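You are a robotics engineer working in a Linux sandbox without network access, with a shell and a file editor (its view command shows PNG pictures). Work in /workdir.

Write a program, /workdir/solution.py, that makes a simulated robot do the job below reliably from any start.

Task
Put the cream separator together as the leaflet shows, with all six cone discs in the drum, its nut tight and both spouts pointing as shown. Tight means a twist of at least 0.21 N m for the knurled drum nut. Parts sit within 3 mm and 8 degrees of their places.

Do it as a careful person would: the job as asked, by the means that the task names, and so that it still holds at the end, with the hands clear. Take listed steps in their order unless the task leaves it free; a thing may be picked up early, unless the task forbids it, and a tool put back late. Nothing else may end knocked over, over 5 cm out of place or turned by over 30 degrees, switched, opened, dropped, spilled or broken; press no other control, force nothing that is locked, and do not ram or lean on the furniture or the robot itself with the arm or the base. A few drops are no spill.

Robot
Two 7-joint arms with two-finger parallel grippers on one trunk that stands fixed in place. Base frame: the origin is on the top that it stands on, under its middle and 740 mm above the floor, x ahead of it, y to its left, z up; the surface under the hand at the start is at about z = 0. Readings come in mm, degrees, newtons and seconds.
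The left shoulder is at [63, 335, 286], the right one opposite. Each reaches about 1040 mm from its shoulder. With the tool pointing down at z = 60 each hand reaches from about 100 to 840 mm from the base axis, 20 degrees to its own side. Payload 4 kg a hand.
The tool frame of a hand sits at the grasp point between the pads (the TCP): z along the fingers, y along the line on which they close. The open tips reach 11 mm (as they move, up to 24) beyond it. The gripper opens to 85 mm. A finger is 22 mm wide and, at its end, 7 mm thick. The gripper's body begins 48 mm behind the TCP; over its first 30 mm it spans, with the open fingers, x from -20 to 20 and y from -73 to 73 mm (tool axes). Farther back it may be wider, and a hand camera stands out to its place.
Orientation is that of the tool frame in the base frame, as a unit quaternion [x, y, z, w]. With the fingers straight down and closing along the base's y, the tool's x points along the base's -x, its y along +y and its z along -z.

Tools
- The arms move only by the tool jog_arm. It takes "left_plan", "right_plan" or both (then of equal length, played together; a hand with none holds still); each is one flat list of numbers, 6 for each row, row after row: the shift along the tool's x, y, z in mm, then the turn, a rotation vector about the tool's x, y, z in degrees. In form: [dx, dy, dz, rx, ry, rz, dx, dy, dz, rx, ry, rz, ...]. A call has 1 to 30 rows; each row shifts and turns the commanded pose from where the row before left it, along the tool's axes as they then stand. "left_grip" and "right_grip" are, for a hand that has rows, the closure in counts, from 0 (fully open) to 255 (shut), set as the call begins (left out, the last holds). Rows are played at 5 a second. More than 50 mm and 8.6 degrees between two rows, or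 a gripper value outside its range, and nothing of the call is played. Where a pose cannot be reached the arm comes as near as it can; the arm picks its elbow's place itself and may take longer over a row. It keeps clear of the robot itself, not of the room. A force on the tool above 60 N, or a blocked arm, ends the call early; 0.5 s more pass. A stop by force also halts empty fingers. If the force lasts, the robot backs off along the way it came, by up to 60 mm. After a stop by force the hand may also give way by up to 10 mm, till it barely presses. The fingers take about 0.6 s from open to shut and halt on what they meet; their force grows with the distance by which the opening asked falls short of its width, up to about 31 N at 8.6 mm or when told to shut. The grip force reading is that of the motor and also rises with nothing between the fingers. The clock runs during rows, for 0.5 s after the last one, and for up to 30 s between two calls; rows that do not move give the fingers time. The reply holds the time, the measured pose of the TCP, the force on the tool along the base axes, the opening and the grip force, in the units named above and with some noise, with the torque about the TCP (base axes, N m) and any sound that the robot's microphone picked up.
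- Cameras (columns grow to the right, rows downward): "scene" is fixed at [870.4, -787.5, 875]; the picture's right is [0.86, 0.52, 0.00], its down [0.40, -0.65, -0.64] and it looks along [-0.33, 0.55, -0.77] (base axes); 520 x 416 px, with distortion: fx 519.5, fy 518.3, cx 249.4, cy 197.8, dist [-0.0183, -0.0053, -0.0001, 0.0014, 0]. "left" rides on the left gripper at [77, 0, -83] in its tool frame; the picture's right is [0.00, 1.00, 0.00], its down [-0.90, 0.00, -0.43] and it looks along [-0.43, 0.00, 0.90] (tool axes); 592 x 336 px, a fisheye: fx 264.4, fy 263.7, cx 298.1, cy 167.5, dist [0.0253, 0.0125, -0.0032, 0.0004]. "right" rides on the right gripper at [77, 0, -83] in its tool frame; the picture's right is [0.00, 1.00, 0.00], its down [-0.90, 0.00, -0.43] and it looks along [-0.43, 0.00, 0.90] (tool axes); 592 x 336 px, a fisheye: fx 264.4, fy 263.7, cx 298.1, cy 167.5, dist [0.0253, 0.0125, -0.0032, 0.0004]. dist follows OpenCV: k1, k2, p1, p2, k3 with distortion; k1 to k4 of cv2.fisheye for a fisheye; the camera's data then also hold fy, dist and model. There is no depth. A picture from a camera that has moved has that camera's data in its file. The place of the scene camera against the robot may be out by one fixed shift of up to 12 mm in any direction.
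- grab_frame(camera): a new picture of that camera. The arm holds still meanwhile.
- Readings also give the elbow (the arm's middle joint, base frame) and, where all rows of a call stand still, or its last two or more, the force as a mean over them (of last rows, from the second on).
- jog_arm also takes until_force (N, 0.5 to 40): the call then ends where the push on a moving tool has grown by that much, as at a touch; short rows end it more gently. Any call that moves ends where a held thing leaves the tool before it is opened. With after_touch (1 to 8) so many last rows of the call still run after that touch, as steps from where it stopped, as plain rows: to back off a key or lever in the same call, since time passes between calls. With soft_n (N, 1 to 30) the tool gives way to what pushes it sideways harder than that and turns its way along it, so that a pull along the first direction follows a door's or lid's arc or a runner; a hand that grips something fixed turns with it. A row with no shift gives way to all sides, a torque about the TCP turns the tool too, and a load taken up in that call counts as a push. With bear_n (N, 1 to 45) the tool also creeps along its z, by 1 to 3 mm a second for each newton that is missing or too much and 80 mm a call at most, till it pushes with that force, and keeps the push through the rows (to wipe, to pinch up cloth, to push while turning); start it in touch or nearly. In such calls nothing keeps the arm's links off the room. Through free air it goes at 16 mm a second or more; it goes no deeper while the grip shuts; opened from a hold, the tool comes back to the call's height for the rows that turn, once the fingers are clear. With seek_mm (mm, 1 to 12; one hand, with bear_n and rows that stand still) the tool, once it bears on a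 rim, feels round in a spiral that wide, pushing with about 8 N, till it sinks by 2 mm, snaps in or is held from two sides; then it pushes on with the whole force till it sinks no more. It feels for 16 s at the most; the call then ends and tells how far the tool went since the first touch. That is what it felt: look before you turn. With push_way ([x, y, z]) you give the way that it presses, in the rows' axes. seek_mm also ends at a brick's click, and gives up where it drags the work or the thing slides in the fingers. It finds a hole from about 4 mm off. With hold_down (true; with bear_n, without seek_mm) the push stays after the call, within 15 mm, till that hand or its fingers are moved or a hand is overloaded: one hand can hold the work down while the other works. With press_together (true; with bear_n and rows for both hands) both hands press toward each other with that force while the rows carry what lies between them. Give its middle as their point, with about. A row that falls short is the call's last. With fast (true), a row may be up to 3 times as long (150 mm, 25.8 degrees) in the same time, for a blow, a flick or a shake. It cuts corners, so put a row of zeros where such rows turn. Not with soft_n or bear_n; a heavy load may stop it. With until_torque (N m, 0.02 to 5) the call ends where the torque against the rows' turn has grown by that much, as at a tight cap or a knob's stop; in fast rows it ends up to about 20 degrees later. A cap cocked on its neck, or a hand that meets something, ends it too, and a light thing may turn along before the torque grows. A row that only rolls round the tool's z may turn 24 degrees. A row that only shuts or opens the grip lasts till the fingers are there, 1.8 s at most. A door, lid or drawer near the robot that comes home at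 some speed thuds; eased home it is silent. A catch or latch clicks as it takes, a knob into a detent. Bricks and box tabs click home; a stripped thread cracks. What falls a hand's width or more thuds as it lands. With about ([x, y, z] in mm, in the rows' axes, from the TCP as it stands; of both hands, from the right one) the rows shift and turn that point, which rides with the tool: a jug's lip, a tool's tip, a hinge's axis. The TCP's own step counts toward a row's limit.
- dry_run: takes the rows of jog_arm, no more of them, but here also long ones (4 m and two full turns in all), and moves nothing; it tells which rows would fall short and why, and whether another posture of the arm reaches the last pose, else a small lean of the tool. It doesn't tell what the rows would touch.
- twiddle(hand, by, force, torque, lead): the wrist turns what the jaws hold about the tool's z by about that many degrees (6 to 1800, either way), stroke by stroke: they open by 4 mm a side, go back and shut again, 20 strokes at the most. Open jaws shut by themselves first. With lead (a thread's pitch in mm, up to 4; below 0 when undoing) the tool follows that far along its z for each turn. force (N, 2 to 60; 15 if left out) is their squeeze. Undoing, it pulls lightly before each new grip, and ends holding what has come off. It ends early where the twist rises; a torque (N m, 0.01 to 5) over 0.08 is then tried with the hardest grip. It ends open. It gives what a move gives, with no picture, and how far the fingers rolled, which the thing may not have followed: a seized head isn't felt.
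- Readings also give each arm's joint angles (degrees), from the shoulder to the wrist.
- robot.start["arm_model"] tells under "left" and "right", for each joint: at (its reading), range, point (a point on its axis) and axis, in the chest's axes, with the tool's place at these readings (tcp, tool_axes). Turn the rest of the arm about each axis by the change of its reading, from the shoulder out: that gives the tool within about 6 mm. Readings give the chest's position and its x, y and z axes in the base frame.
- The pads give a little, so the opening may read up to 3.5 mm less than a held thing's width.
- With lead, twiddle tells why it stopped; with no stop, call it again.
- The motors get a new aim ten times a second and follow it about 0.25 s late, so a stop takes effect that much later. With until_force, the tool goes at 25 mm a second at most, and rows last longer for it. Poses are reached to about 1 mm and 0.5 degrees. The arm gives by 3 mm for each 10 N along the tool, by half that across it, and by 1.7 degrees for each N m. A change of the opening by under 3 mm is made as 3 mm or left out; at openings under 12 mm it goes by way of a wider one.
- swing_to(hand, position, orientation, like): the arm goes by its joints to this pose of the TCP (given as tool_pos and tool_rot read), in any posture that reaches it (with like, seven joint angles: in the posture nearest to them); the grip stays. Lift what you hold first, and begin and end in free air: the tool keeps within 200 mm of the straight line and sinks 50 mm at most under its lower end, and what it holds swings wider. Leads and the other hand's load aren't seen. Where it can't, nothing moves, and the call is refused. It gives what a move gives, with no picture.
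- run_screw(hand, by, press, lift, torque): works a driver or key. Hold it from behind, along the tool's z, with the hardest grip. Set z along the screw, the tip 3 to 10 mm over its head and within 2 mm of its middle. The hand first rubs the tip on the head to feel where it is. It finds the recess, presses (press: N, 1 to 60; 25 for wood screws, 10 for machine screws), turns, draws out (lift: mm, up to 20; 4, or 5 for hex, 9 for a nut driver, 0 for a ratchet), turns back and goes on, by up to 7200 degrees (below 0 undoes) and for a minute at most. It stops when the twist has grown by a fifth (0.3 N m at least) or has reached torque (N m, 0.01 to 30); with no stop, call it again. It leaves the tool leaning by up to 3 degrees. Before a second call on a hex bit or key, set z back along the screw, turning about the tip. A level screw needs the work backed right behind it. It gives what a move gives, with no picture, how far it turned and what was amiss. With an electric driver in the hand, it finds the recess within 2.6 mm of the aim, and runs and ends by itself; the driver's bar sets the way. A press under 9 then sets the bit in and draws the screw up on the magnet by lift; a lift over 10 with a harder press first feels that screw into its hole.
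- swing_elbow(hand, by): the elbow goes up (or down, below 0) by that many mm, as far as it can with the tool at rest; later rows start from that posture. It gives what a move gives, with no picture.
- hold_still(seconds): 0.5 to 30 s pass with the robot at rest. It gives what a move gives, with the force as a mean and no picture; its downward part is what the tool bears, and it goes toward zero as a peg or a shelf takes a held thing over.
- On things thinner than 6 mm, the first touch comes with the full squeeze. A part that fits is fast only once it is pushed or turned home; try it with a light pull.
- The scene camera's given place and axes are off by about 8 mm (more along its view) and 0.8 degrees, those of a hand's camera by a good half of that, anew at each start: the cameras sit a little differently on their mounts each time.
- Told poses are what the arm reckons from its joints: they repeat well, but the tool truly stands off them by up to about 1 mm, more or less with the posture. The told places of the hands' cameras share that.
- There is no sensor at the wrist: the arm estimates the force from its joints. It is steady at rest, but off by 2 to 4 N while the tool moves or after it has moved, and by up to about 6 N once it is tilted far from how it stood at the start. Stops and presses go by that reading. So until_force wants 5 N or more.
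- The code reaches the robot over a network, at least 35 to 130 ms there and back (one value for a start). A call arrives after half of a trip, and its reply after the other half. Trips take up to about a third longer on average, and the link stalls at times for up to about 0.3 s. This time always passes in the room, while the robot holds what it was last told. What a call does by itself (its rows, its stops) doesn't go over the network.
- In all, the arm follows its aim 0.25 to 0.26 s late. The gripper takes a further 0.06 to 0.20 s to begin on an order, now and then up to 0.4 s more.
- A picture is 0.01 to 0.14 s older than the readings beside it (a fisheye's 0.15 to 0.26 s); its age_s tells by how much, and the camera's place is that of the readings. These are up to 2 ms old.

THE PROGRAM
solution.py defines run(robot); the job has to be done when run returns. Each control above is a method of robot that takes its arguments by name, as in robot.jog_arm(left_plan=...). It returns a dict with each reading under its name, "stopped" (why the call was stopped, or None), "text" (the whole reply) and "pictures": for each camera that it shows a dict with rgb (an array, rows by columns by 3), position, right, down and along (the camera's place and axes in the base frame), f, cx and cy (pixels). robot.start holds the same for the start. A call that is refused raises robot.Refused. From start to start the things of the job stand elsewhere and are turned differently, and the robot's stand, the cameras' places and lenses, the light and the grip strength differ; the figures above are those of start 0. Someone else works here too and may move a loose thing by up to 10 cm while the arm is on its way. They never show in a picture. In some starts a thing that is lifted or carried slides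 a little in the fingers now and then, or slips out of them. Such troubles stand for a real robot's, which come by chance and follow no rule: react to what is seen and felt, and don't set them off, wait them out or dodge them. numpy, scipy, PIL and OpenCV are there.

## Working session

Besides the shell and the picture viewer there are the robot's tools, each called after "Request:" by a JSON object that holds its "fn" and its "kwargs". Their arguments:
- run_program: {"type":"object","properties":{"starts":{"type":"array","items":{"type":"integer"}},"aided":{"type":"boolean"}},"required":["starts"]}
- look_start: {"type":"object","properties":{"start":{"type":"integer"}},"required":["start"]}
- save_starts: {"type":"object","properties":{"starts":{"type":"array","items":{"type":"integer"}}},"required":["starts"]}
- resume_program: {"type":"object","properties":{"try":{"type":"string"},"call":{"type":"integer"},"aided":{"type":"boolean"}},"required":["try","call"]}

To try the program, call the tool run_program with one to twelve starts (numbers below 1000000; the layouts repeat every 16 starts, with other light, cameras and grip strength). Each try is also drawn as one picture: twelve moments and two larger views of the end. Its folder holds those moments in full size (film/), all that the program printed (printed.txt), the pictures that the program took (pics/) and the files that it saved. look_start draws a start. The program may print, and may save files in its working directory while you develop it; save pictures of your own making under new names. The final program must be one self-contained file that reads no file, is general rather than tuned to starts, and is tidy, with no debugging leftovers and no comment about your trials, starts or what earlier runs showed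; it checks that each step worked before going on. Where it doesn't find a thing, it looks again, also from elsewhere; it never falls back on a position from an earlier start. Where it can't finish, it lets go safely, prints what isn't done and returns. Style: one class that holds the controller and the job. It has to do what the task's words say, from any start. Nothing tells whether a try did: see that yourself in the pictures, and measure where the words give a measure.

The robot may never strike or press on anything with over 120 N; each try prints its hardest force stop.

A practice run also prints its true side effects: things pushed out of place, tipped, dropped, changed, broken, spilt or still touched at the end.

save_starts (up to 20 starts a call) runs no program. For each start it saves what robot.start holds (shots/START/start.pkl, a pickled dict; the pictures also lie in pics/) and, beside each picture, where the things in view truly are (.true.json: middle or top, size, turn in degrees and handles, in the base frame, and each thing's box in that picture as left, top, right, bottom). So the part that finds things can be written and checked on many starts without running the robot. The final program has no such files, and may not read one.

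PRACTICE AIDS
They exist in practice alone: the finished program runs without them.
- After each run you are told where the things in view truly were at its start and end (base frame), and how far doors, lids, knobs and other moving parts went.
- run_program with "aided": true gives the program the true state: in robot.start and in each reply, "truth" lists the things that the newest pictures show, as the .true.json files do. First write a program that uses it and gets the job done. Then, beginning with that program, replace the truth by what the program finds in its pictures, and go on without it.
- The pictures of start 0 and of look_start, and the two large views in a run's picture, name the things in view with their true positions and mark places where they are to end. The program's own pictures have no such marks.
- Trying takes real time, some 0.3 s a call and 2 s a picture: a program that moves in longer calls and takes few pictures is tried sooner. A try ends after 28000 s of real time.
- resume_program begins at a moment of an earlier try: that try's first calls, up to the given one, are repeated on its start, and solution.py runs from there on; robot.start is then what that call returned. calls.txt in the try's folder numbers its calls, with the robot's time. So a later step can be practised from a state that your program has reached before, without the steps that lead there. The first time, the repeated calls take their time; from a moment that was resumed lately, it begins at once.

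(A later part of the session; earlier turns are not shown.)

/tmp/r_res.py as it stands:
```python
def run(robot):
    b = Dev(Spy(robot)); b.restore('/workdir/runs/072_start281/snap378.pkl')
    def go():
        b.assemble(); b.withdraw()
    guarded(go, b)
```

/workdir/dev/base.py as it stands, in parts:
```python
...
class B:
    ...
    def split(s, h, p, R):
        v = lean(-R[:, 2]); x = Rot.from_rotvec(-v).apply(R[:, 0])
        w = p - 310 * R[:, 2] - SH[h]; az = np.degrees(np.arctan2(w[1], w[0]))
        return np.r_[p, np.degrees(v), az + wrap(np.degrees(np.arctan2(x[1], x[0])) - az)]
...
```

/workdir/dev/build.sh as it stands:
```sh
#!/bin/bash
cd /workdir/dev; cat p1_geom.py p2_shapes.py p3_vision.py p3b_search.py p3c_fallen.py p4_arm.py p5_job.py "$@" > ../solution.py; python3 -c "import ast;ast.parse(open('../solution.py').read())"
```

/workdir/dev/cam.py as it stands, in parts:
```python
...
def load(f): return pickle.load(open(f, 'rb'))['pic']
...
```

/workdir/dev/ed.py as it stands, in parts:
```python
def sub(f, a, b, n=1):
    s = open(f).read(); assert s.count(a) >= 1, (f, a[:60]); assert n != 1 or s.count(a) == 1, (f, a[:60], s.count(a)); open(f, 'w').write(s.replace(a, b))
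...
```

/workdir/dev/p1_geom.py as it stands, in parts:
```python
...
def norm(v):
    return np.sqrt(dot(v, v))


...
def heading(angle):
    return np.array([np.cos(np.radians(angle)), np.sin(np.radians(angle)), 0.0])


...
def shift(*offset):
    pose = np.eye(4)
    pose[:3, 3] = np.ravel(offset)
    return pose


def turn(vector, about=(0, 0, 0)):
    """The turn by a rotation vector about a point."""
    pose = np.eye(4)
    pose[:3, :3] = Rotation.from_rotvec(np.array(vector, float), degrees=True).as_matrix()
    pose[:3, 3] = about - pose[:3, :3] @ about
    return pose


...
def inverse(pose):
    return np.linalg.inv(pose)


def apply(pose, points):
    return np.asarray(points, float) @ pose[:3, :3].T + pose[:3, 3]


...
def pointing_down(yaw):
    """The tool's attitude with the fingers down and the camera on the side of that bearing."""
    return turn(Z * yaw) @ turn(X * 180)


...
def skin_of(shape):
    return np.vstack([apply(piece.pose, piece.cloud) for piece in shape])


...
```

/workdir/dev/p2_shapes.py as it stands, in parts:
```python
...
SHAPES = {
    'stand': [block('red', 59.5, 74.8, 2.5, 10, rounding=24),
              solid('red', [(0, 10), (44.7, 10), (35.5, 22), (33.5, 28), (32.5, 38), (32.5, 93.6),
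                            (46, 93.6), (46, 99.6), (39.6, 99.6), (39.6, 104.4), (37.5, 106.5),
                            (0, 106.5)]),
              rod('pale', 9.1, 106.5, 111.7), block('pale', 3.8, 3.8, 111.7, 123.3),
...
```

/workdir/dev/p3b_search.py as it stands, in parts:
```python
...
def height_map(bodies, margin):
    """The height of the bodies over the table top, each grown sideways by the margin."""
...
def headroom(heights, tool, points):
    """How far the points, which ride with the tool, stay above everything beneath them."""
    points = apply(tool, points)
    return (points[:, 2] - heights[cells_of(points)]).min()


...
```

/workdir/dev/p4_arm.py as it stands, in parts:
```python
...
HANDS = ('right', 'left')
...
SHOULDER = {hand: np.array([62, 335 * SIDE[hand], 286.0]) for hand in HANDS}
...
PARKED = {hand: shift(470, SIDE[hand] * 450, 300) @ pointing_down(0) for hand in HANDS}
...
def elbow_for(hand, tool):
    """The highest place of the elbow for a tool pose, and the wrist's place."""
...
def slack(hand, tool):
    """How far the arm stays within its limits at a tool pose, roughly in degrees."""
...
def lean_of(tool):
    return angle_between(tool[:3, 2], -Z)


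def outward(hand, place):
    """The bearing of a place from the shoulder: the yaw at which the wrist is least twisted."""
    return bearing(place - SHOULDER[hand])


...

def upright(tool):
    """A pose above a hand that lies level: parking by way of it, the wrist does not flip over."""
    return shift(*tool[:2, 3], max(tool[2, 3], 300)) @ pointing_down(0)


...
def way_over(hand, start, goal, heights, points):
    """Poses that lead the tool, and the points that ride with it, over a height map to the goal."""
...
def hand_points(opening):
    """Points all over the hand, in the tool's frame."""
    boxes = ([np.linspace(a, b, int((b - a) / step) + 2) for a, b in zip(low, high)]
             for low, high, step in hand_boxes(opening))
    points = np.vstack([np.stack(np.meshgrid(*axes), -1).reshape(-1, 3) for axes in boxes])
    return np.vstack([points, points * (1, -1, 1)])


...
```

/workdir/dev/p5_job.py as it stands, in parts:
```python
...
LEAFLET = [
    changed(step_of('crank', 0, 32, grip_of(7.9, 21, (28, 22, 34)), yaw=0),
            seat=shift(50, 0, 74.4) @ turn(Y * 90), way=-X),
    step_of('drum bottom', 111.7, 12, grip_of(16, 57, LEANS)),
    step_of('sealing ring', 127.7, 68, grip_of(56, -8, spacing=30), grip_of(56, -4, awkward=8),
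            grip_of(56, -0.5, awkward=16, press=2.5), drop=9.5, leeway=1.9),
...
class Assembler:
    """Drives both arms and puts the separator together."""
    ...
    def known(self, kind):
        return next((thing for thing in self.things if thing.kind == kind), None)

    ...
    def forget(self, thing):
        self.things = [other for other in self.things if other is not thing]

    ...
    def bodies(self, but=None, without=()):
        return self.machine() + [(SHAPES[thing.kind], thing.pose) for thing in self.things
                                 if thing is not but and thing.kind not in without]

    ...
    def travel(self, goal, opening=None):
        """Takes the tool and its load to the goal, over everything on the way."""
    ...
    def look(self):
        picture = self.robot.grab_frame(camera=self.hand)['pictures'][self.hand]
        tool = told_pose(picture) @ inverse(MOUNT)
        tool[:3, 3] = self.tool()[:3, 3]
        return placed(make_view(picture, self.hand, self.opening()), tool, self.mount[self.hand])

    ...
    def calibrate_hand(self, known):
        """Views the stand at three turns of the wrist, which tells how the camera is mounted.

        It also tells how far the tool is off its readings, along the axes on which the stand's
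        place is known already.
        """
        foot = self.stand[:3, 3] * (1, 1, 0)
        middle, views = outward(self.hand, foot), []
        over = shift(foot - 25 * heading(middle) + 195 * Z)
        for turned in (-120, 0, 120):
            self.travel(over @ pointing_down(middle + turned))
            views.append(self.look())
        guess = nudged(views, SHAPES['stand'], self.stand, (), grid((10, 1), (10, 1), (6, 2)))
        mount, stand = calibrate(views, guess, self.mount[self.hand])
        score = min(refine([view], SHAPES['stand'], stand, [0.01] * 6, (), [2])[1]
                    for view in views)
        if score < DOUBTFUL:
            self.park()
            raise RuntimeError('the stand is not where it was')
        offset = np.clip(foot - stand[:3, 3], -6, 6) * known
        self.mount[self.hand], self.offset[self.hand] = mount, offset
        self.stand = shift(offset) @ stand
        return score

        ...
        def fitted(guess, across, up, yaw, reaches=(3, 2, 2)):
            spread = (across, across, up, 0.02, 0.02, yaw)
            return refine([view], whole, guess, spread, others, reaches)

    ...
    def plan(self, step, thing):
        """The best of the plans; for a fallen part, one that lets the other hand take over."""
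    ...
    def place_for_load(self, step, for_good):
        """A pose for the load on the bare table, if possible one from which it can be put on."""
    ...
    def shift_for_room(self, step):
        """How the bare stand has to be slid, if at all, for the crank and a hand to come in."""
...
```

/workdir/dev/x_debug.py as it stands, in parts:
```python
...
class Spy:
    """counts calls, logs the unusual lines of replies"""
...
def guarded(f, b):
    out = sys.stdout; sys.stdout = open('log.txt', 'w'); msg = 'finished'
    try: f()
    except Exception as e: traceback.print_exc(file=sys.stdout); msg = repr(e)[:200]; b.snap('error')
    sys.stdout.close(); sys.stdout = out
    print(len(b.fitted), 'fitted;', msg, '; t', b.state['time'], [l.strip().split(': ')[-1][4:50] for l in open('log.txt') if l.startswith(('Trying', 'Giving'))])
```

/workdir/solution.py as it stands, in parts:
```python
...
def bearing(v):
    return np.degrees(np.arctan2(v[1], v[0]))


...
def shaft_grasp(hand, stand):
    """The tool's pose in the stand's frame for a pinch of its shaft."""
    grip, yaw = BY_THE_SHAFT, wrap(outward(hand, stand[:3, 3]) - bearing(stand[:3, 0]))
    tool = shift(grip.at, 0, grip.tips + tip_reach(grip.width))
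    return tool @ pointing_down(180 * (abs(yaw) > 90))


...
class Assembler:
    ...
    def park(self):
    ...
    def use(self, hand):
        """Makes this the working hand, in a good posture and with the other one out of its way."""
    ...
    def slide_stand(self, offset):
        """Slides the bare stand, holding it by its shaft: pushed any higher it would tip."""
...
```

```bash
cd /workdir/dev; sed -n 900,1400p p5_job.py
```

```text
                                for tool in tools.values())]
                if poses:
                    plan.pose, ease = best_of(*poses)
                    plan.merit += ease
                    found.append(plan)
        return max(found, key=lambda plan: plan.merit, default=None)

    def ways_to_drag(self, thing):
        """Fingertips' poses on a part and ways from there, with how crowded it is at the end."""
        shape, points = SHAPES[thing.kind], hand_points(0)
        middle = middle_of(thing.kind, thing.pose)
        skin, top = apply(thing.pose, skin_of(shape)[::3]), height_map([(shape, thing.pose)], 4)
        bare, near, far = (height_map(self.bodies(thing), margin) for margin in (0, 4, 40))
        lowest = min(headroom(bare, np.eye(4), skin), 0) - 3
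        for hand, direction, lean in itertools.product(HANDS, range(0, 360, 20), (0, 15, 30)):
            way = heading(direction)
            attitude = turn(np.cross(Z, way) * lean) @ pointing_down(outward(hand, middle))
            tool = shift(middle) @ attitude
            tool = raised(tool, -headroom(top, tool, points))
            if all(slack(hand, step @ tool) > 0 and headroom(near, step @ tool, points) > -2
                   and headroom(bare, step, skin) > lowest
                   for step in (shift(way * length) for length in range(0, DRAG + 1, 10))):
                outlying = norm((middle + DRAG * way - (500, -100, 0)) * (1, 0.3, 0)) / 8
                yield far[cells_of(skin + DRAG * way)].mean() + outlying + lean / 5, hand, tool, way

    def drag(self, thing):
        """Draws a part that no hand can take toward the open table."""
        levels = apply(thing.pose, skin_of(SHAPES[thing.kind]))[:, 2]
        heights = height_map(self.bodies(), 16)
        for _, hand, tool, way in sorted(self.ways_to_drag(thing), key=lambda option: option[0]):
            if levels.min() < 40 and can_get_to(hand, raised(tool, 12), heights):
                self.use(hand)
                self.travel(raised(tool, 12), 0)
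                self.push(raised(tool, -np.ptp(levels)), -Z, 6)
                stroke = [shift(way * length) @ self.tool() for length in range(0, DRAG + 1, 5)]
                self.bear_down(4, rows_along(stroke))
                self.move(raised(self.tool(), levels.max() + 50 - self.tool()[2, 3]), step=25)
                return

    def approach(self, step):
        """Brings a hand before the part and measures it; gives the part and the plan for it."""
        thing = self.known(step.kind)
        for _ in range(3):
            plan = self.plan(step, thing)
            if plan is None:
                if thing.fallen:
                    self.drag(thing)
                self.mislay(thing)
                break
            self.tried.append(plan)
            self.use(plan.hand)
            self.travel(thing.pose @ plan.grasp @ plan.back, plan.wide)
            if self.locate(thing) < 5:
                return thing, plan
        raise RuntimeError(f'no hand can take the {step.kind} as it lies')

    def close_on(self, thing, plan):
        """Moves the open fingers round a part and shuts them; gives the load that this makes."""
        tool = thing.pose @ plan.grasp
        above = tool @ plan.back
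        self.move(above, step=20)
        if self.push(tool, unit((tool - above)[:3, 3]), 10) > 4:
            self.move(above, step=20)
            raise RuntimeError(f'the fingers met something on their way to the {thing.kind}')
        self.settle(tool)
        if thing.kind == 'sealing ring':
            self.pinch_lightly(55.6)
        else:
            self.set_fingers(0)
        if not self.holds(plan.grip):
            self.set_fingers(plan.wide)
            self.move(above, step=20)
            raise RuntimeError(f'the fingers did not close on the {thing.kind}')
        return SimpleNamespace(
            kind=thing.kind, grip=plan.grip, back=plan.back, held=inverse(self.tool()) @ thing.pose,
            source=thing, places=[], gone=False, blind=False, unseen=0, offers=0, jams=0,
            leniency=0)

    def pick(self, step):
        thing, plan = self.approach(step)
        self.load = self.close_on(thing, plan)
        self.forget(thing)
        if step.kind == 'sealing ring':
            self.lift_ring(step)
        if not self.move(shift(plan.lift) @ self.tool(), step=16) or not self.carries():
            raise RuntimeError(f'the {step.kind} did not come up')
        if plan.grip not in step.grips:
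            self.sight_load(self.look(), 4)

    def pinch_lightly(self, opening):
        """Closes on soft rubber again and again, till the motor only just feels it."""
        for _ in range(14):
            forces = []
            for _ in range(3):
                self.set_fingers(opening)
                forces.append(self.state[f'{self.hand}_finger_force'])
            if 0.25 < np.mean(forces) < 0.8:
                return
            opening += 0.33 * np.sign(np.mean(forces) - 0.5)
            self.set_fingers(opening + 5)

    def lift_ring(self, step):
        """Lifts the ring a little; if it has slid down the pads, it is put back for a new grip."""
        low, shape = self.tool(), SHAPES[step.kind]
        self.move(raised(low, 16))
        view, others = self.look(), self.bodies(without=BOARDS)
        wanted = view.tool @ self.load.held
        guess = nudged([view], shape, raised(wanted, -8), others, grid((3, 1), (3, 1), (9, 1)))
        pose, score = refine([view], shape, guess, (2, 2, 2, 2, 2, 0.1), others, (3, 2, 2))
        sunk = (wanted - pose)[2, 3]
        if score > 0.35 and sunk < 3.5 and tilt_of(inverse(wanted) @ pose) < 8:
            return
        self.move(raised(low, np.clip(sunk + 4, 0, 16)), step=8, rest=1)
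        self.things.insert(0, self.load.source)
        self.let_go()
        self.move(raised(low, 35))
        raise RuntimeError('the sealing ring slid in the fingers')

    # ------------------------------------------------------------------ changing the grip

    def regrip(self, step):
        """Gives up a grip that is of no use at the stand: to the other hand or to the table."""
        load, plan = self.load, None
        if load.grip not in step.grips and load.offers < 3:
            load.offers += 1
            plan = self.meeting(step, self.hand, load.grip, load.held)
        if plan:
            self.hand_over(plan)
        else:
            self.set_down(step)

    def hand_over(self, plan):
        """Holds the load out; lets go only once the other hand has it."""
        self.travel(plan.pose @ inverse(self.load.held))
        self.sight_load(self.look(), 4)
        load, offering = self.load, self.tool()
        thing = SimpleNamespace(kind=load.kind, pose=offering @ load.held)
        with self.other_hand():
            self.use(self.hand)
            self.travel(stood_back(self.hand, thing.pose @ plan.grasp), plan.wide)
            self.move(thing.pose @ plan.grasp @ plan.back, step=25, rest=1)
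            taking = self.look()
        self.sight_offered(thing, [self.look(), taking])
        load.held = inverse(offering) @ thing.pose
        with self.other_hand():
            taken = self.close_on(thing, plan)
        self.let_go()
        self.hand, self.load = plan.hand, taken
        self.clear_other_hand()
        self.sight_load(self.look(), 4)

    def clear_other_hand(self):
        with self.other_hand():
            if not self.is_parked():
                tool = self.tool()
                self.move(tool @ shift(0, 0, -65), stood_back(self.hand, tool), step=20)
                self.park()

    def clear_places(self, kind, rest, margin):
        """For each bare place on the table, the nearest to the stand first, a part's poses."""
        skin, heights = apply(rest, skin_of(SHAPES[kind])[::5]), height_map(self.bodies(), margin)
        places = grid((175, 25), (500, 25), (0, 1)) + (475, -75, 0)
        for place in sorted(places, key=lambda p: norm(p - self.stand[:3, 3] + 60 * X)):
            poses = [shift(place) @ turn(Z * yaw) for yaw in range(0, 360, 20)]
            poses = [pose @ rest for pose in poses
                     if not heights[cells_of(apply(pose, skin))].any()]
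            if poses and all(norm(place[:2] - old) > 70 for old in self.load.places):
                yield poses

    def place_for_load(self, step, for_good):
        """A pose for the load on the bare table, if possible one from which it can be put on."""
        hand, held, heights = self.hand, self.load.held, height_map(self.bodies(), 8)
        points = hand_points(opened(self.load.grip))

        def ease(pose):
            tool = pose @ inverse(held)
            poses = tool, tool @ self.load.back
            room = min(*(headroom(heights, pose, points) + 1 for pose in poses),
                       arm_room(heights, hand, tool))
            return (min(*(slack(hand, pose) for pose in (*poses, raised(tool, 60))), 100 * room, 10)
                    - twist(hand, tool) * (1 + lean_of(tool) / 10) / 60)

        def leads_to_seat(pose):
            plan = self.plan(step, SimpleNamespace(kind=step.kind, pose=pose, fallen=False))
            return plan and plan.direct

        for rest, meant in ways_to_leave(self.load):
            places = itertools.chain.from_iterable(
                itertools.islice(self.clear_places(step.kind, rest, margin), 120)
                for margin in ((30, 14) if meant else (45, 25)))
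            poses = (pose for pose in (max(poses, key=ease) for poses in places) if ease(pose) > 0)
            for pose in itertools.islice(poses, 40):
                if for_good or not meant or leads_to_seat(pose):
                    return pose
        raise LookupError(f'there is no room to put the {step.kind} down')

    def set_down(self, step, for_good=False):
        """Puts the load on the table; one that may have toppled there has to be looked for."""
        pose, load = self.place_for_load(step, for_good), self.load
        load.places.append(pose[:2, 3])
        self.travel(raised(pose @ inverse(load.held), 20))
        self.push(raised(pose @ inverse(load.held), -8), -Z, 6)
        self.let_go()
        self.remember(step.kind, pose)
        self.things.insert(0, self.things.pop())
        self.move(self.tool() @ load.back, step=20, rest=1)
        if (is_tipped(pose) or load.unseen > 1) and not for_good:
            self.mislay(self.things[0])
            self.move(raised(self.tool(), 70))

    def let_go(self):
        self.set_fingers(opened(self.load.grip))
        self.load = None

    # ------------------------------------------------------------------ putting on

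    def shift_for_room(self, step):
        """How the bare stand has to be slid, if at all, for the crank and a hand to come in."""
        grip, around = step.grips[0], self.bodies(self.known('crank'))[1:]
        held = inverse(crank_grasp(grip.leans[0]))
        body = np.vstack([hand_points(grip.width), apply(held, skin_of(SHAPES['crank']))])
        tools = [raised(self.seat_for(step, held, 0, before), up)
                 for before, up in ((0, 0), (step.entry + 3, 0), (step.entry + 15, 5))]
        table, foot = height_map(self.bodies()[1:], 2), apply(self.stand, skin_of(SHAPES['stand']))

        def has_room(offset, heights, ease):
            return any(all(slack(hand, shift(offset) @ tool) > ease
                           and headroom(heights, shift(offset) @ tool, body) > 2 for tool in tools)
                       for hand in ([self.hand] if self.load else HANDS))

        def is_free(offset):
            return all(headroom(table, shift(way), foot) > -1
                       for way in np.linspace(4 * unit(offset), offset, 12))

        near, far = (height_map(around, margin) for margin in (3, 12))
        offsets = sorted(grid((120, 8), (120, 8), (0, 1)), key=norm)
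        for heights, ease in [] if has_room(0 * Z, near, 0) else [(far, 6), (near, 0)]:
            for offset in offsets:
                if has_room(offset, heights, ease) and is_free(offset):
                    return offset
        return 0 * Z

    def slide_stand(self, offset):
        """Slides the bare stand, holding it by its shaft: pushed any higher it would tip."""
        grip = BY_THE_SHAFT
        plan = SimpleNamespace(grip=grip, grasp=shaft_grasp(self.hand, self.stand),
                               wide=opened(grip, 18), back=shift(0, 0, -70))
        self.use(self.hand)
        self.travel(self.stand @ plan.grasp @ plan.back, plan.wide)
        self.sight_machine(self.look(), [])
        held = self.close_on(SimpleNamespace(kind='stand', pose=self.stand), plan).held
        self.move(shift(offset) @ self.tool(), step=5, until_force=25)
        self.stand = shift((self.tool() @ held - self.stand)[:3, 3] * (1, 1, 0)) @ self.stand
        self.set_fingers(plan.wide)
        self.move(self.tool() @ plan.back, step=20, rest=1)
        self.sight_machine(self.look(), [])

    def make_room(self, step):
        """Has the idle hand slide the stand, if that is too close to other things for the crank."""
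        offset = self.shift_for_room(step)
        if offset.any():
            self.park()
            with self.other_hand():
                self.slide_stand(offset)
                self.park()
            raise RuntimeError('the stand needed more room')

    def check_grip(self, step):
        """Gives the wrist's yaw for putting the load on; a grip that allows none is given up."""
        heights = height_map(self.bodies()[len(self.machine()):], 4)
        merit, yaw = self.yaw_at_stand(self.hand, step, self.load.grip, self.load.held, heights)
        if merit == NO_WAY:
            self.regrip(step)
            raise RuntimeError(f'the {step.kind} needed another grip')
        return yaw

    def lower_crank(self, goal):
        """Brings the crank down beside the stand by touch, as the hand hides what is below."""
        if self.is_parked():
            self.travel(upright(goal))
        if np.abs(goal - self.tool()).max() > 15:
            self.travel(raised(goal, OVER_THE_STAND))
        if self.push(goal, -Z, 10) > 4:
            self.move(raised(goal, OVER_THE_STAND), step=20)
            self.check_load()
            self.find_machine()
            raise RuntimeError('the crank met something on its way down')

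    def line_up(self, step, aside):
        """Brings the load just before its guide; gives the tool's pose with the load seated.

        aside: an offset across the way in, along the camera's view and square to it.
        """
        yaw = self.check_grip(step)

        def ready(before=step.entry + 7):
            tool = self.seat_for(step, self.load.held, yaw, before)
            square = unit(np.cross(self.way_in(step), (tool @ MOUNT)[:3, 2]))
            return shift(aside[0] * np.cross(square, self.way_in(step)) + aside[1] * square) @ tool

        if step.kind == 'crank':
            # The force reading jumps where the arm turns back, so each push gets a run-up.
            self.lower_crank(raised(ready(step.entry + 15), 5))
        elif np.abs(ready() - self.tool()).max() > 6:
            self.travel(ready(step.entry + 15))
        for _ in range(4):
            before = ready()
            self.sight_both(step)
            if step.kind == 'crank':
                self.check_grip(step)
            self.settle(ready())
            if gap([KNUCKLE], before, ready()) < 2.5:
                break
        return ready(0)

    def put_on(self, step):
        """Lines the load up and slides it home, again if it catches; then lets go of it."""
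        way = self.way_in(step)
        for aside in SECOND_AIMS * (2 if step.kind == 'tap' else 1):
            seated = self.line_up(step, aside)
            goal = shift(-way * (step.drop or -1.5)) @ seated
            short = self.push(goal, way, 5 if step.kind == 'crank' else 7)
            self.check_load()
            if step.kind == 'crank' and 4 < short < 12:
                short = self.push(shift(way * short) @ self.tool(), way, 5)
            if step.kind == 'drum bottom' and 7 < short < 14:
                short = self.find_socket(goal)
            if short < step.proud + 5:
                if step.kind in STACKED:
                    to_axis = -unit(self.drift()) * min(norm(self.drift()), 2)
                    self.settle(shift(to_axis + (short + 0.5) * Z) @ goal)
                self.released = SimpleNamespace(load=self.load, hand=self.hand, tool=self.tool())
                self.let_go()
                self.move(self.drawn_back(step, self.tool()), step=25, rest=1)
                return
            self.move(shift(-way * (step.entry + 7)) @ seated, step=10, rest=1)
        self.load.jams += 1
        raise RuntimeError(f'the {step.kind} does not go home')

    def drawn_back(self, step, tool):
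        """The tool's pose with the open fingers clear of a part that they have put on."""
        return tool @ shift(0, 0, -45) if step.kind == 'crank' else raised(tool, 45)

    def find_socket(self, goal):
        """Turns the drum bottom on the spindle till its square socket drops over it."""
        axis, start = self.stand[:3, 3], self.tool()
        sense = max((1, -1), key=lambda s: slack(self.hand, turn(Z * s * 90, axis) @ start))
        for _ in range(10):
            tool = self.tool()
            self.bear_down(5, rows_along([turn(Z * sense * 2 * k, axis) @ tool for k in range(6)]))
            if (self.tool() - goal)[2, 3] < 8:
                break
        return self.push(raised(self.tool(), (goal - self.tool())[2, 3]), -Z, 7)

    def tighten(self, step):
        """Takes the nut squarely, runs it down in long strokes and tightens it to the torque."""
        grip, square, *_ = next(grasps(step))
        wide, advance = grip.width + 12, NUT_PITCH * NUT_STROKE / 360

        def hold(hand, height, turned=NUT_STROKE / 2):
            yaw = outward(hand, self.stand[:3, 3]) + turned
            return self.seat_for(step, inverse(square), yaw, height + 2)

        self.use(self.handiest({hand: hold(hand, 45) for hand in HANDS}))
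        self.travel(hold(self.hand, 45), wide)
        proud = min((self.sight_seated(step, step.proud) - step.seat)[2, 3], step.proud)
        self.move(hold(self.hand, 45), hold(self.hand, proud), step=15, rest=1, opening=wide)
        for height in np.arange(proud, 0.3, -advance):
            self.settle(hold(self.hand, height))
            self.set_fingers(0)
            turning = self.bear_down(4, rolls(NUT_STROKE), until_torque=0.5)
            self.set_fingers(wide)
            if not turning:
                break
            self.play(rolls(-NUT_STROKE))
        stops = 0
        for _ in range(5):
            self.settle(hold(self.hand, 0, 40))
            self.state = self.robot.twiddle(hand=self.hand, by=360, lead=NUT_PITCH,
                                            torque=NUT_TORQUE)
            stops += 'rose to the torque' in (self.state['stopped'] or '')
            if stops == 2:
                self.move(raised(self.tool(), 45), rest=1)
                return
        raise RuntimeError('the drum nut does not come tight')

    def stand_upright(self, step, pose):
        """Rights the tap, which has play in its socket: the fingers close along its lean."""
        grip, square, *_ = next(grasps(step))
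        proud, wide = max((pose - self.stand @ step.seat)[2, 3], 0), grip.width + 34

        def hold(hand, height):
            middle = outward(hand, self.stand[:3, 3])
            turned = wrap(2 * (bearing(pose[:3, 2]) + 90 - middle)) / 2
            return self.seat_for(step, inverse(square), middle + turned, height)

        self.use(self.handiest({hand: hold(hand, 45) for hand in HANDS}))
        self.travel(hold(self.hand, proud + 45), wide)
        self.push(hold(self.hand, proud), -Z, 7)
        self.settle(hold(self.hand, proud))
        if proud > 3:
            self.set_fingers(0)
            self.push(hold(self.hand, -1), -Z, 7)
        self.play([np.zeros(6)] * 8, grip.width + 2.5)
        self.set_fingers(wide)
        self.move(hold(self.hand, 45), step=25, rest=1)

    def centre_ring(self, step, pose):
        """Pushes the ring flush with the drum bottom's rim, with the side of the shut fingers.

        They rise as they push, which lifts a ring that hangs over the rim.
        """
        seat = (self.stand @ step.seat)[:3, 3]
        off = (pose[:3, 3] - seat) * (1, 1, 0)
        clear = norm(off) + 6

        def beside(hand, distance, height):
            middle = outward(hand, seat)
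            yaw = middle + wrap(2 * (bearing(off) - middle)) / 2
            tips = seat + (DRUM_RADIUS + 11 + distance) * unit(off) + height * Z
            return shift(tips + tip_reach(0) * Z) @ pointing_down(yaw)

        self.use(self.handiest({hand: beside(hand, clear, -5) for hand in HANDS}))
        self.travel(beside(self.hand, clear, 40), 0)
        self.push(beside(self.hand, clear, -17), -Z, 7)
        self.push(beside(self.hand, -2, -3), -unit(off), 7)
        self.move(beside(self.hand, clear, -3), beside(self.hand, clear, 40), step=20)
        self.park()

    def correct(self, step, pose):
        """Presses down a disc, which was dropped into place, or takes any other part off again."""
        load, tool, way = self.released.load, self.released.tool, self.way_in(step)
        point, opening = Z * load.grip.tips, opened(load.grip)
        tool = shift(apply(pose, point) - apply(tool @ load.held, point)) @ tool
        self.use(self.released.hand)
        if gap([KNUCKLE], self.tool(), self.drawn_back(step, tool)) > 30:
            self.travel(self.drawn_back(step, tool))
        narrow = load.grip.width - 8
        self.move(self.drawn_back(step, tool), opening=narrow if step.drop else opening)
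        self.push(tool, tool[:3, 2], 7)
        if not step.drop:
            self.set_fingers(0)
        if step.drop or not self.holds(load.grip):
            self.set_fingers(opening)
            self.move(self.drawn_back(step, self.tool()), step=25, rest=1)
            return
        load.held, load.gone, load.unseen = inverse(self.tool()) @ pose, False, 0
        self.load, self.released = load, None
        self.move(shift(-way * (step.entry + 7)) @ self.tool(), step=10, rest=1)

    # ------------------------------------------------------------------ the steps

    def fit(self, step):
        """Does one step of the leaflet, or what is left of it, and checks it."""
        if self.lost:
            self.retrieve(step)
        if not self.released:
            if step.kind == 'crank':
                self.make_room(step)
            if not self.load:
                self.pick(step)
            self.put_on(step)
        if step.proud:
            self.tighten(step)
        if step.kind == 'tap':
            self.state = self.robot.hold_still(seconds=TAP_ROCKS)
        pose = self.sight_seated(step)
        off = misfit(step, inverse(self.stand) @ pose)
        if off > step.leeway + self.released.load.leniency:
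            self.released.load.leniency += 0.1 if step.kind in ('sealing ring', 'tap') else 0.3
            if step.kind == 'tap':
                self.stand_upright(step, pose)
            elif step.kind == 'sealing ring':
                self.centre_ring(step, pose)
            elif not step.proud:
                self.correct(step, pose)
            raise RuntimeError(f'the {step.kind} was not quite in its place')
        if off > step.leeway:
            print(f'The {step.kind} seems to sit {off:.1f} mm off its place.')
        self.released, self.tried = None, []
        turned = bearing((inverse(self.stand @ step.seat) @ pose)[:3, 0])
        self.fitted.append(SimpleNamespace(kind=step.kind, seat=step.seat @ turn(Z * turned)))

    def recover(self, attempt):
        """After a mishap: opens fingers that lost their load, or doubts a grip or a part's pose."""
        step, load, tool = self.current_step(), self.load, self.tool()
        thing = None if load or self.released or self.lost else self.known(step.kind)
        self.clear_other_hand()
        if load and not self.carries():
            seated = self.seat_for(step, load.held, bearing(tool[:3, 0]))
            release = SimpleNamespace(load=load, hand=self.hand, tool=seated)
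            can_seat = load.grip.to_seat and slack(self.hand, seated) > 0
            self.lose(tool @ load.held, release if can_seat else None)
            self.let_go()
            self.move(within_reach(self.hand, self.drawn_back(step, tool), 12), step=25, rest=1)
        elif load and (load.unseen > 2 or load.jams > 1):
            self.set_down(step)
        elif thing and self.tried and attempt % (2 if thing.fallen else 4) == 0:
            self.mislay(thing)
        self.use(self.hand)
```

```bash
cd /workdir/dev; sed -n 1400,1500p p5_job.py; cd /workdir/runs/079_start313/pics; for f in *_left.json *_right.json; do python - "$f" <<'E'
import json,sys
d=json.load(open(sys.argv[1])); print(sys.argv[1],[round(x) for x in d['position']],[round(x,2) for x in d['along']])
E
done | sort | tail -32
```

```text
    def persist(self, action, tries):
        """Does something, and begins it anew after each mishap."""
        for attempt in range(tries):
            try:
                if attempt:
                    self.recover(attempt)
                return action()
            except (RuntimeError, ValueError, self.robot.Refused) as trouble:
                print(f'Trying again: {trouble}.')
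        raise LookupError('this step failed too often')

    def withdraw(self):
        """Puts down what is still held, and takes both hands away from the machine."""
        self.clear_other_hand()
        if self.load:
            self.set_down(self.current_step(), for_good=True)
        self.park()

    def assemble(self):
        for step in LEAFLET[len(self.fitted):]:
            tries = 20 if step.kind == 'sealing ring' else 14
            self.persist(functools.partial(self.fit, step), tries)

    def run(self):
        try:
            self.persist(self.survey, 4)
            self.assemble()
        except LookupError as trouble:
            print(f'Giving up: {trouble}.')
        try:
            self.persist(self.withdraw, 3)
        except LookupError as trouble:
            print(f'The hands are not clear: {trouble}.')
        undone = [step.kind for step in LEAFLET[len(self.fitted):]]
        print(f'Not fitted: {", ".join(undone)}.' if undone else 'The separator is put together.')


def run(robot):
    Assembler(robot).run()
025_right.json [571, -168, 278] [-0.41, -0.14, -0.9]
028_right.json [440, -141, 279] [0.32, -0.29, -0.9]
035_left.json [689, 81, 380] [-0.44, -0.0, -0.9]
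037_left.json [686, 248, 383] [-0.43, -0.0, -0.9]
039_left.json [686, 418, 382] [-0.43, -0.0, -0.9]
042_right.json [687, -601, 383] [-0.43, 0.0, -0.9]
044_right.json [688, -429, 383] [-0.43, -0.01, -0.9]
046_right.json [688, -261, 384] [-0.43, 0.0, -0.9]
049_right.json [688, -90, 382] [-0.44, 0.0, -0.9]
052_right.json [541, -274, 279] [0.1, 0.41, -0.9]
054_right.json [634, -178, 279] [-0.41, -0.12, -0.9]
057_right.json [505, -145, 278] [0.31, -0.3, -0.9]
065_left.json [685, 78, 381] [-0.43, -0.0, -0.9]
067_left.json [687, 248, 382] [-0.43, -0.0, -0.9]
070_left.json [686, 420, 384] [-0.43, -0.0, -0.9]
072_right.json [687, -601, 383] [-0.43, -0.0, -0.9]
074_right.json [688, -430, 384] [-0.43, -0.0, -0.9]
076_right.json [689, -261, 383] [-0.43, 0.01, -0.9]
079_right.json [688, -91, 383] [-0.43, -0.0, -0.9]
082_right.json [540, -273, 278] [0.11, 0.41, -0.9]
084_right.json [635, -180, 278] [-0.42, -0.12, -0.9]
087_right.json [505, -144, 278] [0.31, -0.3, -0.9]
095_left.json [687, 79, 384] [-0.43, -0.0, -0.9]
097_left.json [685, 250, 382] [-0.43, -0.01, -0.9]
099_left.json [686, 418, 382] [-0.43, 0.0, -0.9]
101_right.json [688, -600, 382] [-0.43, -0.0, -0.9]
103_right.json [687, -429, 383] [-0.43, -0.01, -0.9]
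106_right.json [687, -261, 384] [-0.43, -0.0, -0.9]
108_right.json [688, -90, 383] [-0.44, -0.0, -0.9]
111_right.json [540, -274, 278] [0.11, 0.42, -0.9]
113_right.json [634, -177, 278] [-0.42, -0.12, -0.9]
115_right.json [506, -146, 278] [0.3, -0.3, -0.91]
```

```bash
cd /workdir/dev; export OMP_NUM_THREADS=1 OPENBLAS_NUM_THREADS=1; cat > /tmp/t313.py <<'E'
exec(''.join(open('/workdir/dev/'+f).read() for f in ('p1_geom.py','p2_shapes.py','p3_vision.py','p3b_search.py','p3c_fallen.py','p4_arm.py','p5_job.py')))
for foot in ([591,-181,0],[580,-191,0],[520,-186,0]):
  foot=np.array(foot,float)
  for hand in HANDS:
    middle=outward(hand,foot); over=shift(foot-25*heading(middle)+195*Z)
    print(foot,hand,[round(slack(hand,over@pointing_down(middle+t)),1) for t in (-120,0,120)], norm(elbow_for(hand,over@pointing_down(0))[1]-SHOULDER[hand]).round())
E
python /tmp/t313.py; grep -n "def calibrate" -A48 p3_vision.py
```

```text
[ 591. -181.    0.] right [np.float64(40.0), np.float64(47.0), np.float64(40.0)] 570.0
[ 591. -181.    0.] left [np.float64(-11.4), np.float64(-11.4), np.float64(-11.4)] 747.0
[ 580. -191.    0.] right [np.float64(40.0), np.float64(48.3), np.float64(40.0)] 557.0
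[ 580. -191.    0.] left [np.float64(-11.1), np.float64(-11.1), np.float64(-11.1)] 746.0
[ 520. -186.    0.] right [np.float64(40.0), np.float64(47.6), np.float64(40.0)] 506.0
[ 520. -186.    0.] left [np.float64(10.2), np.float64(10.2), np.float64(10.2)] 704.0
160:def calibrate(views, stand, mount):
161-    """The hand camera's mount and the stand's pose, from views at several wrist angles."""
162-    spread = (3, 3, 6, 0.35, 0.35, 0.2, 20, 20, 3, 0.03, 0.03, 10)
163-    for reach in (5, 3, 2, 2):
164-        rows, edges = [], []
165-        for view in views:
166-            view.pose = view.tool @ mount
167-            sights = [(without_hand(view), *pad, 0) for pad in fingers(view.tool, view.opening)]
168-            for source, shape, pose, loose in [*sights, (view, SHAPES['stand'], stand, 1)]:
169-                found = edges_near(source, shape, pose, reach)
170-                if found:
171-                    edges.append(found)
172-                    rows.append(np.hstack([-motion_rows(found, view.pose),
173-                                           loose * motion_rows(found, stand)]))
174-        off = inverse(mount) @ MOUNT
175-        wanted = np.r_[off[:3, 3], rotation_vector(off), 0, 0, -stand[2, 3], 0, 0, 0]
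176-        step, _ = align(np.vstack(rows), edges, reach, spread, wanted)
177-        mount, stand = mount @ motion(step[:6]), stand @ motion(step[6:])
178-    return mount, stand
```

```bash
cd /workdir/dev; cat > /tmp/fix1.py <<'E'
import sys; sys.path.insert(0,'/workdir/dev')
from ed import sub
sub('p5_job.py','''        foot = self.stand[:3, 3] * (1, 1, 0)
        middle, views = outward(self.hand, foot), []
        over = shift(foot - 25 * heading(middle) + 195 * Z)
        for turned in (-120, 0, 120):
            self.travel(over @ pointing_down(middle + turned))
            views.append(self.look())
''','''        foot, views = self.stand[:3, 3] * (1, 1, 0), []
        for tool in circling(self.hand, foot):
            self.travel(tool)
            views.append(self.look())
''')
sub('p4_arm.py','''def upright(tool):
''','''def circling(hand, place):
    """Three tool poses over a place, a third of a turn apart; they lean if it lies far out."""
    middle = outward(hand, place)
    for lean in range(0, 25, 3):
        leaning = shift(place) @ turn(np.cross(heading(middle), Z) * lean)
        over = leaning @ shift(195 * Z - 25 * heading(middle))
        tools = [over @ pointing_down(middle + turned) for turned in (-120, 0, 120)]
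        if all(slack(hand, tool) > 3 for tool in tools):
            break
    return tools


def upright(tool):
''')
E
python /tmp/fix1.py; export OMP_NUM_THREADS=1 OPENBLAS_NUM_THREADS=1; cat > /tmp/t313.py <<'E'
exec(''.join(open('/workdir/dev/'+f).read() for f in ('p1_geom.py','p2_shapes.py','p3_vision.py','p3b_search.py','p3c_fallen.py','p4_arm.py','p5_job.py')))
for foot in ([520,-186,0],[537,-186,0],[580,-191,0],[637,-191,0],[610,-260,0],[520,-290,0],[420,-190,0],[620,80,0],[529,120,0],[430,15,0]):
  foot=np.array(foot,float)
  for hand in HANDS:
    T=circling(hand,foot); H=height_map([(SHAPES['stand'],shift(foot)@turn(Z*90))],16)
    ways=[way_over(hand,a,b,H,hand_points(85)) for a,b in zip([PARKED[hand]]+T,T+[PARKED[hand]])]
    print(foot,hand,round(lean_of(T[0])),[round(float(slack(hand,t)),1) for t in T],[round(float(min(slack(hand,p) for p in w)),1) for w in ways],[round(float(headroom(H,t,hand_points(85)))) for t in T])
E
python /tmp/t313.py; cat e25.py; cat r_all.py; cat r_res.py; cat t13.py
```

```text
[ 520. -186.    0.] right 0 [40.0, 47.6, 40.0] [39.2, 47.6, 40.0, 37.7] [73, 78, 61]
[ 520. -186.    0.] left 0 [10.2, 10.2, 10.2] [10.2, 10.2, 10.2, 24.1] [61, 78, 73]
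[ 537. -186.    0.] right 0 [40.0, 49.0, 40.0] [39.2, 48.0, 40.0, 37.7] [73, 78, 61]
[ 537. -186.    0.] left 0 [4.8, 4.8, 4.8] [4.8, 4.8, 4.8, 18.9] [61, 78, 73]
[ 580. -191.    0.] right 0 [40.0, 48.3, 40.0] [39.0, 48.0, 40.0, 37.7] [61, 78, 61]
[ 580. -191.    0.] left 6 [14.9, 14.9, 14.9] [14.9, 14.9, 14.9, 27.9] [61, 75, 62]
[ 637. -191.    0.] right 0 [40.0, 42.2, 40.0] [38.8, 42.2, 40.0, 37.7] [73, 78, 61]
[ 637. -191.    0.] left 9 [8.4, 8.4, 8.4] [8.4, 8.4, 8.4, 21.4] [62, 80, 62]
[ 610. -260.    0.] right 0 [40.0, 46.7, 40.0] [38.7, 46.7, 40.0, 37.7] [61, 78, 61]
[ 610. -260.    0.] left 12 [7.5, 7.5, 7.5] [7.5, 7.5, 7.5, 20.7] [72, 94, 72]
[ 520. -290.    0.] right 0 [40.0, 46.0, 40.0] [39.0, 46.0, 40.0, 37.7] [61, 78, 61]
[ 520. -290.    0.] left 12 [6.2, 6.2, 6.2] [6.2, 6.2, 6.2, 27.7] [72, 94, 72]
[ 420. -190.    0.] right 0 [40.0, 41.3, 40.0] [39.8, 41.3, 40.0, 37.7] [61, 78, 61]
[ 420. -190.    0.] left 0 [36.2, 36.2, 36.2] [36.2, 36.2, 36.2, 37.7] [61, 78, 73]
[620.  80.   0.] right 0 [9.4, 9.4, 9.4] [9.4, 9.4, 9.4, 18.2] [61, 78, 61]
[620.  80.   0.] left 0 [39.4, 39.4, 39.4] [38.6, 39.4, 39.4, 37.7] [61, 78, 61]
[529. 120.   0.] right 0 [29.9, 29.9, 29.9] [29.9, 29.9, 29.9, 35.9] [73, 78, 61]
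[529. 120.   0.] left 0 [40.0, 50.4, 40.0] [38.8, 48.0, 40.0, 37.7] [61, 78, 73]
[430.  15.   0.] right 0 [40.0, 49.8, 40.0] [40.0, 48.0, 40.0, 37.7] [61, 78, 73]
[430.  15.   0.] left 0 [40.0, 48.1, 40.0] [39.0, 48.0, 40.0, 37.7] [73, 78, 61]
class Moved(Dev):
    def survey(s):
        super().survey()
        near, foot = height_map(s.bodies()[1:], 5), apply(s.stand, skin_of(SHAPES['stand']))
        old, found = s.stand, []
        for _ in range(60):
            d = heading(s.rng.uniform(0, 360)) * s.rng.uniform(55, 100)
            if not all(headroom(near, shift(k * d), foot) > -1 for k in np.linspace(0.05, 1, 14)): continue
            s.stand = shift(d) @ old; hand = s.hand; s.hand = 'left'; s.load = 1
            o = s.shift_for_room(LEAFLET[0]); s.load = None; s.hand = hand; s.stand = old
            if min(slack('right', shift(k * d) @ old @ shaft_grasp('right', old)) for k in (0, 1)) < 2: continue
            found.append((norm(o), d, o))
            if len(found) > 7: break
        if not found: print('  no free place'); return
        _, d, o = max(found, key=lambda f: (f[0] > 0) * (1 + abs(f[2][0]) / 30) + s.rng.uniform())
        print('  INJECT', s.mode, d, 'expect', o)
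        s.use('right')
        s.slide_stand(d); s.park(); print('  slid', (s.stand - old)[:3, 3], bearing(s.stand[:3, 0]) - bearing(old[:3, 0]))
        if s.mode == 'surprise': s.stand, s.axis = old, old[:3, 3]
        s.snap('injected')
    def play(s, rows, opening=None, **o):
        r = super().play(rows, opening, **o)
        if s.verbose: s.show(f'row F {s.state[s.hand + "_force"]} T {s.state[s.hand + "_wrist_torque"]}')
        return r
    verbose = False
    def slide_stand(s, d):
        s.verbose = True; old = s.stand
        try: super().slide_stand(d)
        finally: s.verbose = False; print('  SLIDE asked', d, 'got', (s.stand - old)[:3, 3], f'turn {bearing(s.stand[:3, 0]) - bearing(old[:3, 0]):.1f}')
    def make_room(s, step):
        print('  room', s.shift_for_room(step)); super().make_room(step)
def run(robot):
    b = Moved(Spy(robot))
    b.rng = np.random.default_rng(int(abs(robot.start['right_joint angles'][0] * 1000 + robot.start['pictures']['scene']['f'] * 100)))
    u = b.rng.uniform()
    b.mode = 'surprise' if u < 0.75 else 'leave'
    print(b.mode)
    LEAFLET[:] = [LEAFLET[k] for k in (0, 1)]
    guarded(b.run, b)
def run(robot):
    b = Dev(Spy(robot)); guarded(b.run, b)
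def run(robot):
    b = Dev(Spy(robot)); b.restore('SNAP')
    def go():
        b.assemble(); b.withdraw()
    guarded(go, b)
"""offline: planning on stored worlds"""
import sys, time
from sv import *
exec(open('p5_job.py').read())
for s in map(int,sys.argv[1:]):
    b=Assembler(SimpleNamespace(start={})); b.stand,b.things=pickle.load(open(f'world{s}.pkl','rb')); [setattr(t,'fallen',False) for t in b.things]; t0=time.time(); out=[]
    for st in LEAFLET:
        th=b.known(st.kind)
        try:
            p=b.plan(st,th); t=th.pose@p.grasp; lean=angle_between(p.grasp[:3,2],-Z)
            out.append(f"{st.kind.split()[-1][:4] if 'spout' not in st.kind else st.kind[:4]}:{p.hand[0]}{p.merit:.0f}"+(f"/l{lean:.0f}" if lean>1 and st.kind not in('crank','milk tank') else '')+(f"/w{p.wide-p.grip.width:.0f}" if p.wide<min(p.grip.width+17,85) else '')+('/LIP' if p.grip.width>79 else ''))
            b.hand=p.hand
        except AttributeError as e: out.append(st.kind.upper()+'!!!')
        b.forget(th); b.fitted.append(st)
    print(s,b.stand[:2,3].round(),' '.join(out),round(time.time()-t0))
```

```bash
cd /workdir/dev; export OMP_NUM_THREADS=1 OPENBLAS_NUM_THREADS=1; ls world*.pkl | tr '\n' ' '; cat > t40.py <<'E'
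"""offline: whole-job planning with the stand slid far out"""
import sys, time, pickle
exec(''.join(open('/workdir/dev/'+f).read() for f in ('p1_geom.py','p2_shapes.py','p3_vision.py','p3b_search.py','p3c_fallen.py','p4_arm.py','p5_job.py')))
def load(s):
    b=Assembler(SimpleNamespace(start={})); b.stand,b.things=pickle.load(open(f'world{s}.pkl','rb')); [setattr(t,'fallen',False) for t in b.things]; return b
for s in map(int,sys.argv[1:]):
    b=load(s); t0=time.time(); out=[]
    near, foot = height_map(b.bodies()[1:], 3), apply(b.stand, skin_of(SHAPES['stand']))
    ds=[heading(a)*r for a in range(0,360,10) for r in (60,80,100)]
    ds=[d for d in ds if headroom(near, shift(d), foot) > -1]
    d=max(ds,key=lambda d:max(norm((b.stand[:3,3]+d-SHOULDER[h])[:2]) for h in HANDS))
    b.stand=shift(d)@b.stand
    o=b.shift_for_room(LEAFLET[0]); b.stand=shift(o)@b.stand
    for k,st in enumerate(LEAFLET):
        th=b.known(st.kind); name=st.kind.split()[-1][:4] if 'spout' not in st.kind else st.kind[:4]
        if k in (0,1,9,10,11,12,13,14,15,16):
            p=b.plan(st,th)
            if p is None: out.append(name.upper()+'!!!')
            else:
                txt=f'{name}:{p.hand[0]}{p.merit:.0f}'; b.hand=p.hand
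                if not p.direct:
                    b.forget(th); b.load=SimpleNamespace(kind=st.kind,grip=p.grip,back=p.back,held=inverse(p.grasp),places=[])
                    try: q=b.place_for_load(st,False); txt+=f'>({q[0,3]:.0f},{q[1,3]:.0f})'
                    except LookupError: txt+='>NOROOM!!!'
                    b.load=None
                out.append(txt)
        b.forget(th); b.fitted.append(st)
    print(s,b.stand[:2,3].round(),'room',o[:2],' '.join(out),round(time.time()-t0),flush=True)
E
(timeout 200 python t40.py 0 2 4 6 8 10 12 14 > /tmp/a.txt 2>&1 &  timeout 200 python t40.py 1 3 5 7 9 11 13 15 > /tmp/b.txt 2>&1; wait); cat /tmp/a.txt /tmp/b.txt
```

```text
world0.pkl world1.pkl world11.pkl world12.pkl world15.pkl world2.pkl world3.pkl world4.pkl world5.pkl world6.pkl world7.pkl world9.pkl 0 [ 565. -193.] room [  0. -48.] cran:l53 bott:r53 hood:r53 nut:r46 skim:l-57>(400,-175) crea:r53 cham:l42 floa:r53 tank:l41 tap:r47 6
2 [ 652. -218.] room [ 32. -32.] cran:l53 bott:r53 hood:r53 nut:r12 skim:r47 crea:r53 cham:l-57>(500,-200) floa:r53 tank:r52 tap:r41 6
4 [ 565. -125.] room [0. 0.] cran:l53 bott:r53 hood:r53 nut:r53 skim:l-57>(425,-50) crea:r53 cham:l49 floa:r52 tank:l52 tap:r47 6
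6 [ 615. -217.] room [0. 0.] cran:l52 bott:r53 hood:r53 nut:r36 skim:l-57>(300,-100) crea:r53 cham:l36 floa:r53 tank:r53 tap:r48 6
Traceback (most recent call last):
  File "/workdir/dev/t40.py", line 7, in <module>
    b=load(s); t0=time.time(); out=[]
  File "/workdir/dev/t40.py", line 5, in load
    b=Assembler(SimpleNamespace(start={})); b.stand,b.things=pickle.load(open(f'world{s}.pkl','rb')); [setattr(t,'fallen',False) for t in b.things]; return b
                                                                         ~~~~^^^^^^^^^^^^^^^^^^^^^^
FileNotFoundError: [Errno 2] No such file or directory: 'world8.pkl'
1 [ 645. -119.] room [0. 0.] cran:l53 bott:r53 hood:r32 nut:r53 skim:l-57>(500,-50) crea:r53 cham:l41 floa:r53 tank:l40 tap:r41 6
3 [ 596. -142.] room [0. 0.] cran:l52 bott:r53 hood:r53 nut:r53 skim:l-57>(425,-150) crea:r53 cham:l42 floa:r53 tank:r53 tap:r48 6
5 [ 561. -120.] room [0. 0.] cran:l53 bott:r53 hood:r53 nut:r53 skim:l-57>(400,-100) crea:r53 cham:l52 floa:r53 tank:l52 tap:r47 6
7 [ 621. -104.] room [0. 0.] cran:l53 bott:r53 hood:r53 nut:r53 skim:l-57>(450,-100) crea:r53 cham:l42 floa:r53 tank:l49 tap:r41 6
9 [ 611. -220.] room [0. 0.] cran:l53 bott:r53 hood:r53 nut:r15 skim:l-57>(450,-200) crea:r53 cham:l36 floa:r53 tank:l-57>(425,-150) tap:r47 6
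11 [ 566. -125.] room [0. 0.] cran:l53 bott:r53 hood:r53 nut:r53 skim:r53 crea:r53 cham:l49 floa:r53 tank:l52 tap:r47 5
Traceback (most recent call last):
  File "/workdir/dev/t40.py", line 7, in <module>
    b=load(s); t0=time.time(); out=[]
  File "/workdir/dev/t40.py", line 5, in load
    b=Assembler(SimpleNamespace(start={})); b.stand,b.things=pickle.load(open(f'world{s}.pkl','rb')); [setattr(t,'fallen',False) for t in b.things]; return b
                                                                         ~~~~^^^^^^^^^^^^^^^^^^^^^^
FileNotFoundError: [Errno 2] No such file or directory: 'world13.pkl'
```

```bash
cd /workdir/dev; cat > e28.py <<'E'
class Far(Dev):
    injected = False
    def survey(s):
        super().survey()
        if s.injected: return
        s.injected = True
        near, foot, old = height_map(s.bodies()[1:], 5), apply(s.stand, skin_of(SHAPES['stand'])), s.stand
        ds = [heading(a) * r for a in range(0, 360, 10) for r in (45, 60, 80, 100)]
        ds = [d for d in ds if all(headroom(near, shift(k * d), foot) > -1 for k in np.linspace(0.05, 1, 14))
              and min(slack('right', shift(k * d) @ old @ shaft_grasp('right', old)) for k in (0, 1)) > 2]
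        if not ds: print('  no free place'); return
        d = max(ds, key=lambda d: max(norm((old[:3, 3] + d - SHOULDER[h])[:2]) for h in HANDS))
        print('  INJECT', d)
        s.use('right'); s.slide_stand(d); s.park()
        print('  slid', (s.stand - old)[:3, 3], bearing(s.stand[:3, 0]) - bearing(old[:3, 0]), 'leans', [round(lean_of(circling(h, s.stand[:3, 3])[0])) for h in HANDS])
        super().survey()
def run(robot):
    b = Far(Spy(robot)); guarded(b.run, b)
E
./build.sh x_debug.py e28.py; python -c "import ast;ast.parse(open('../solution.py').read())"
```

```text
(no output)
```

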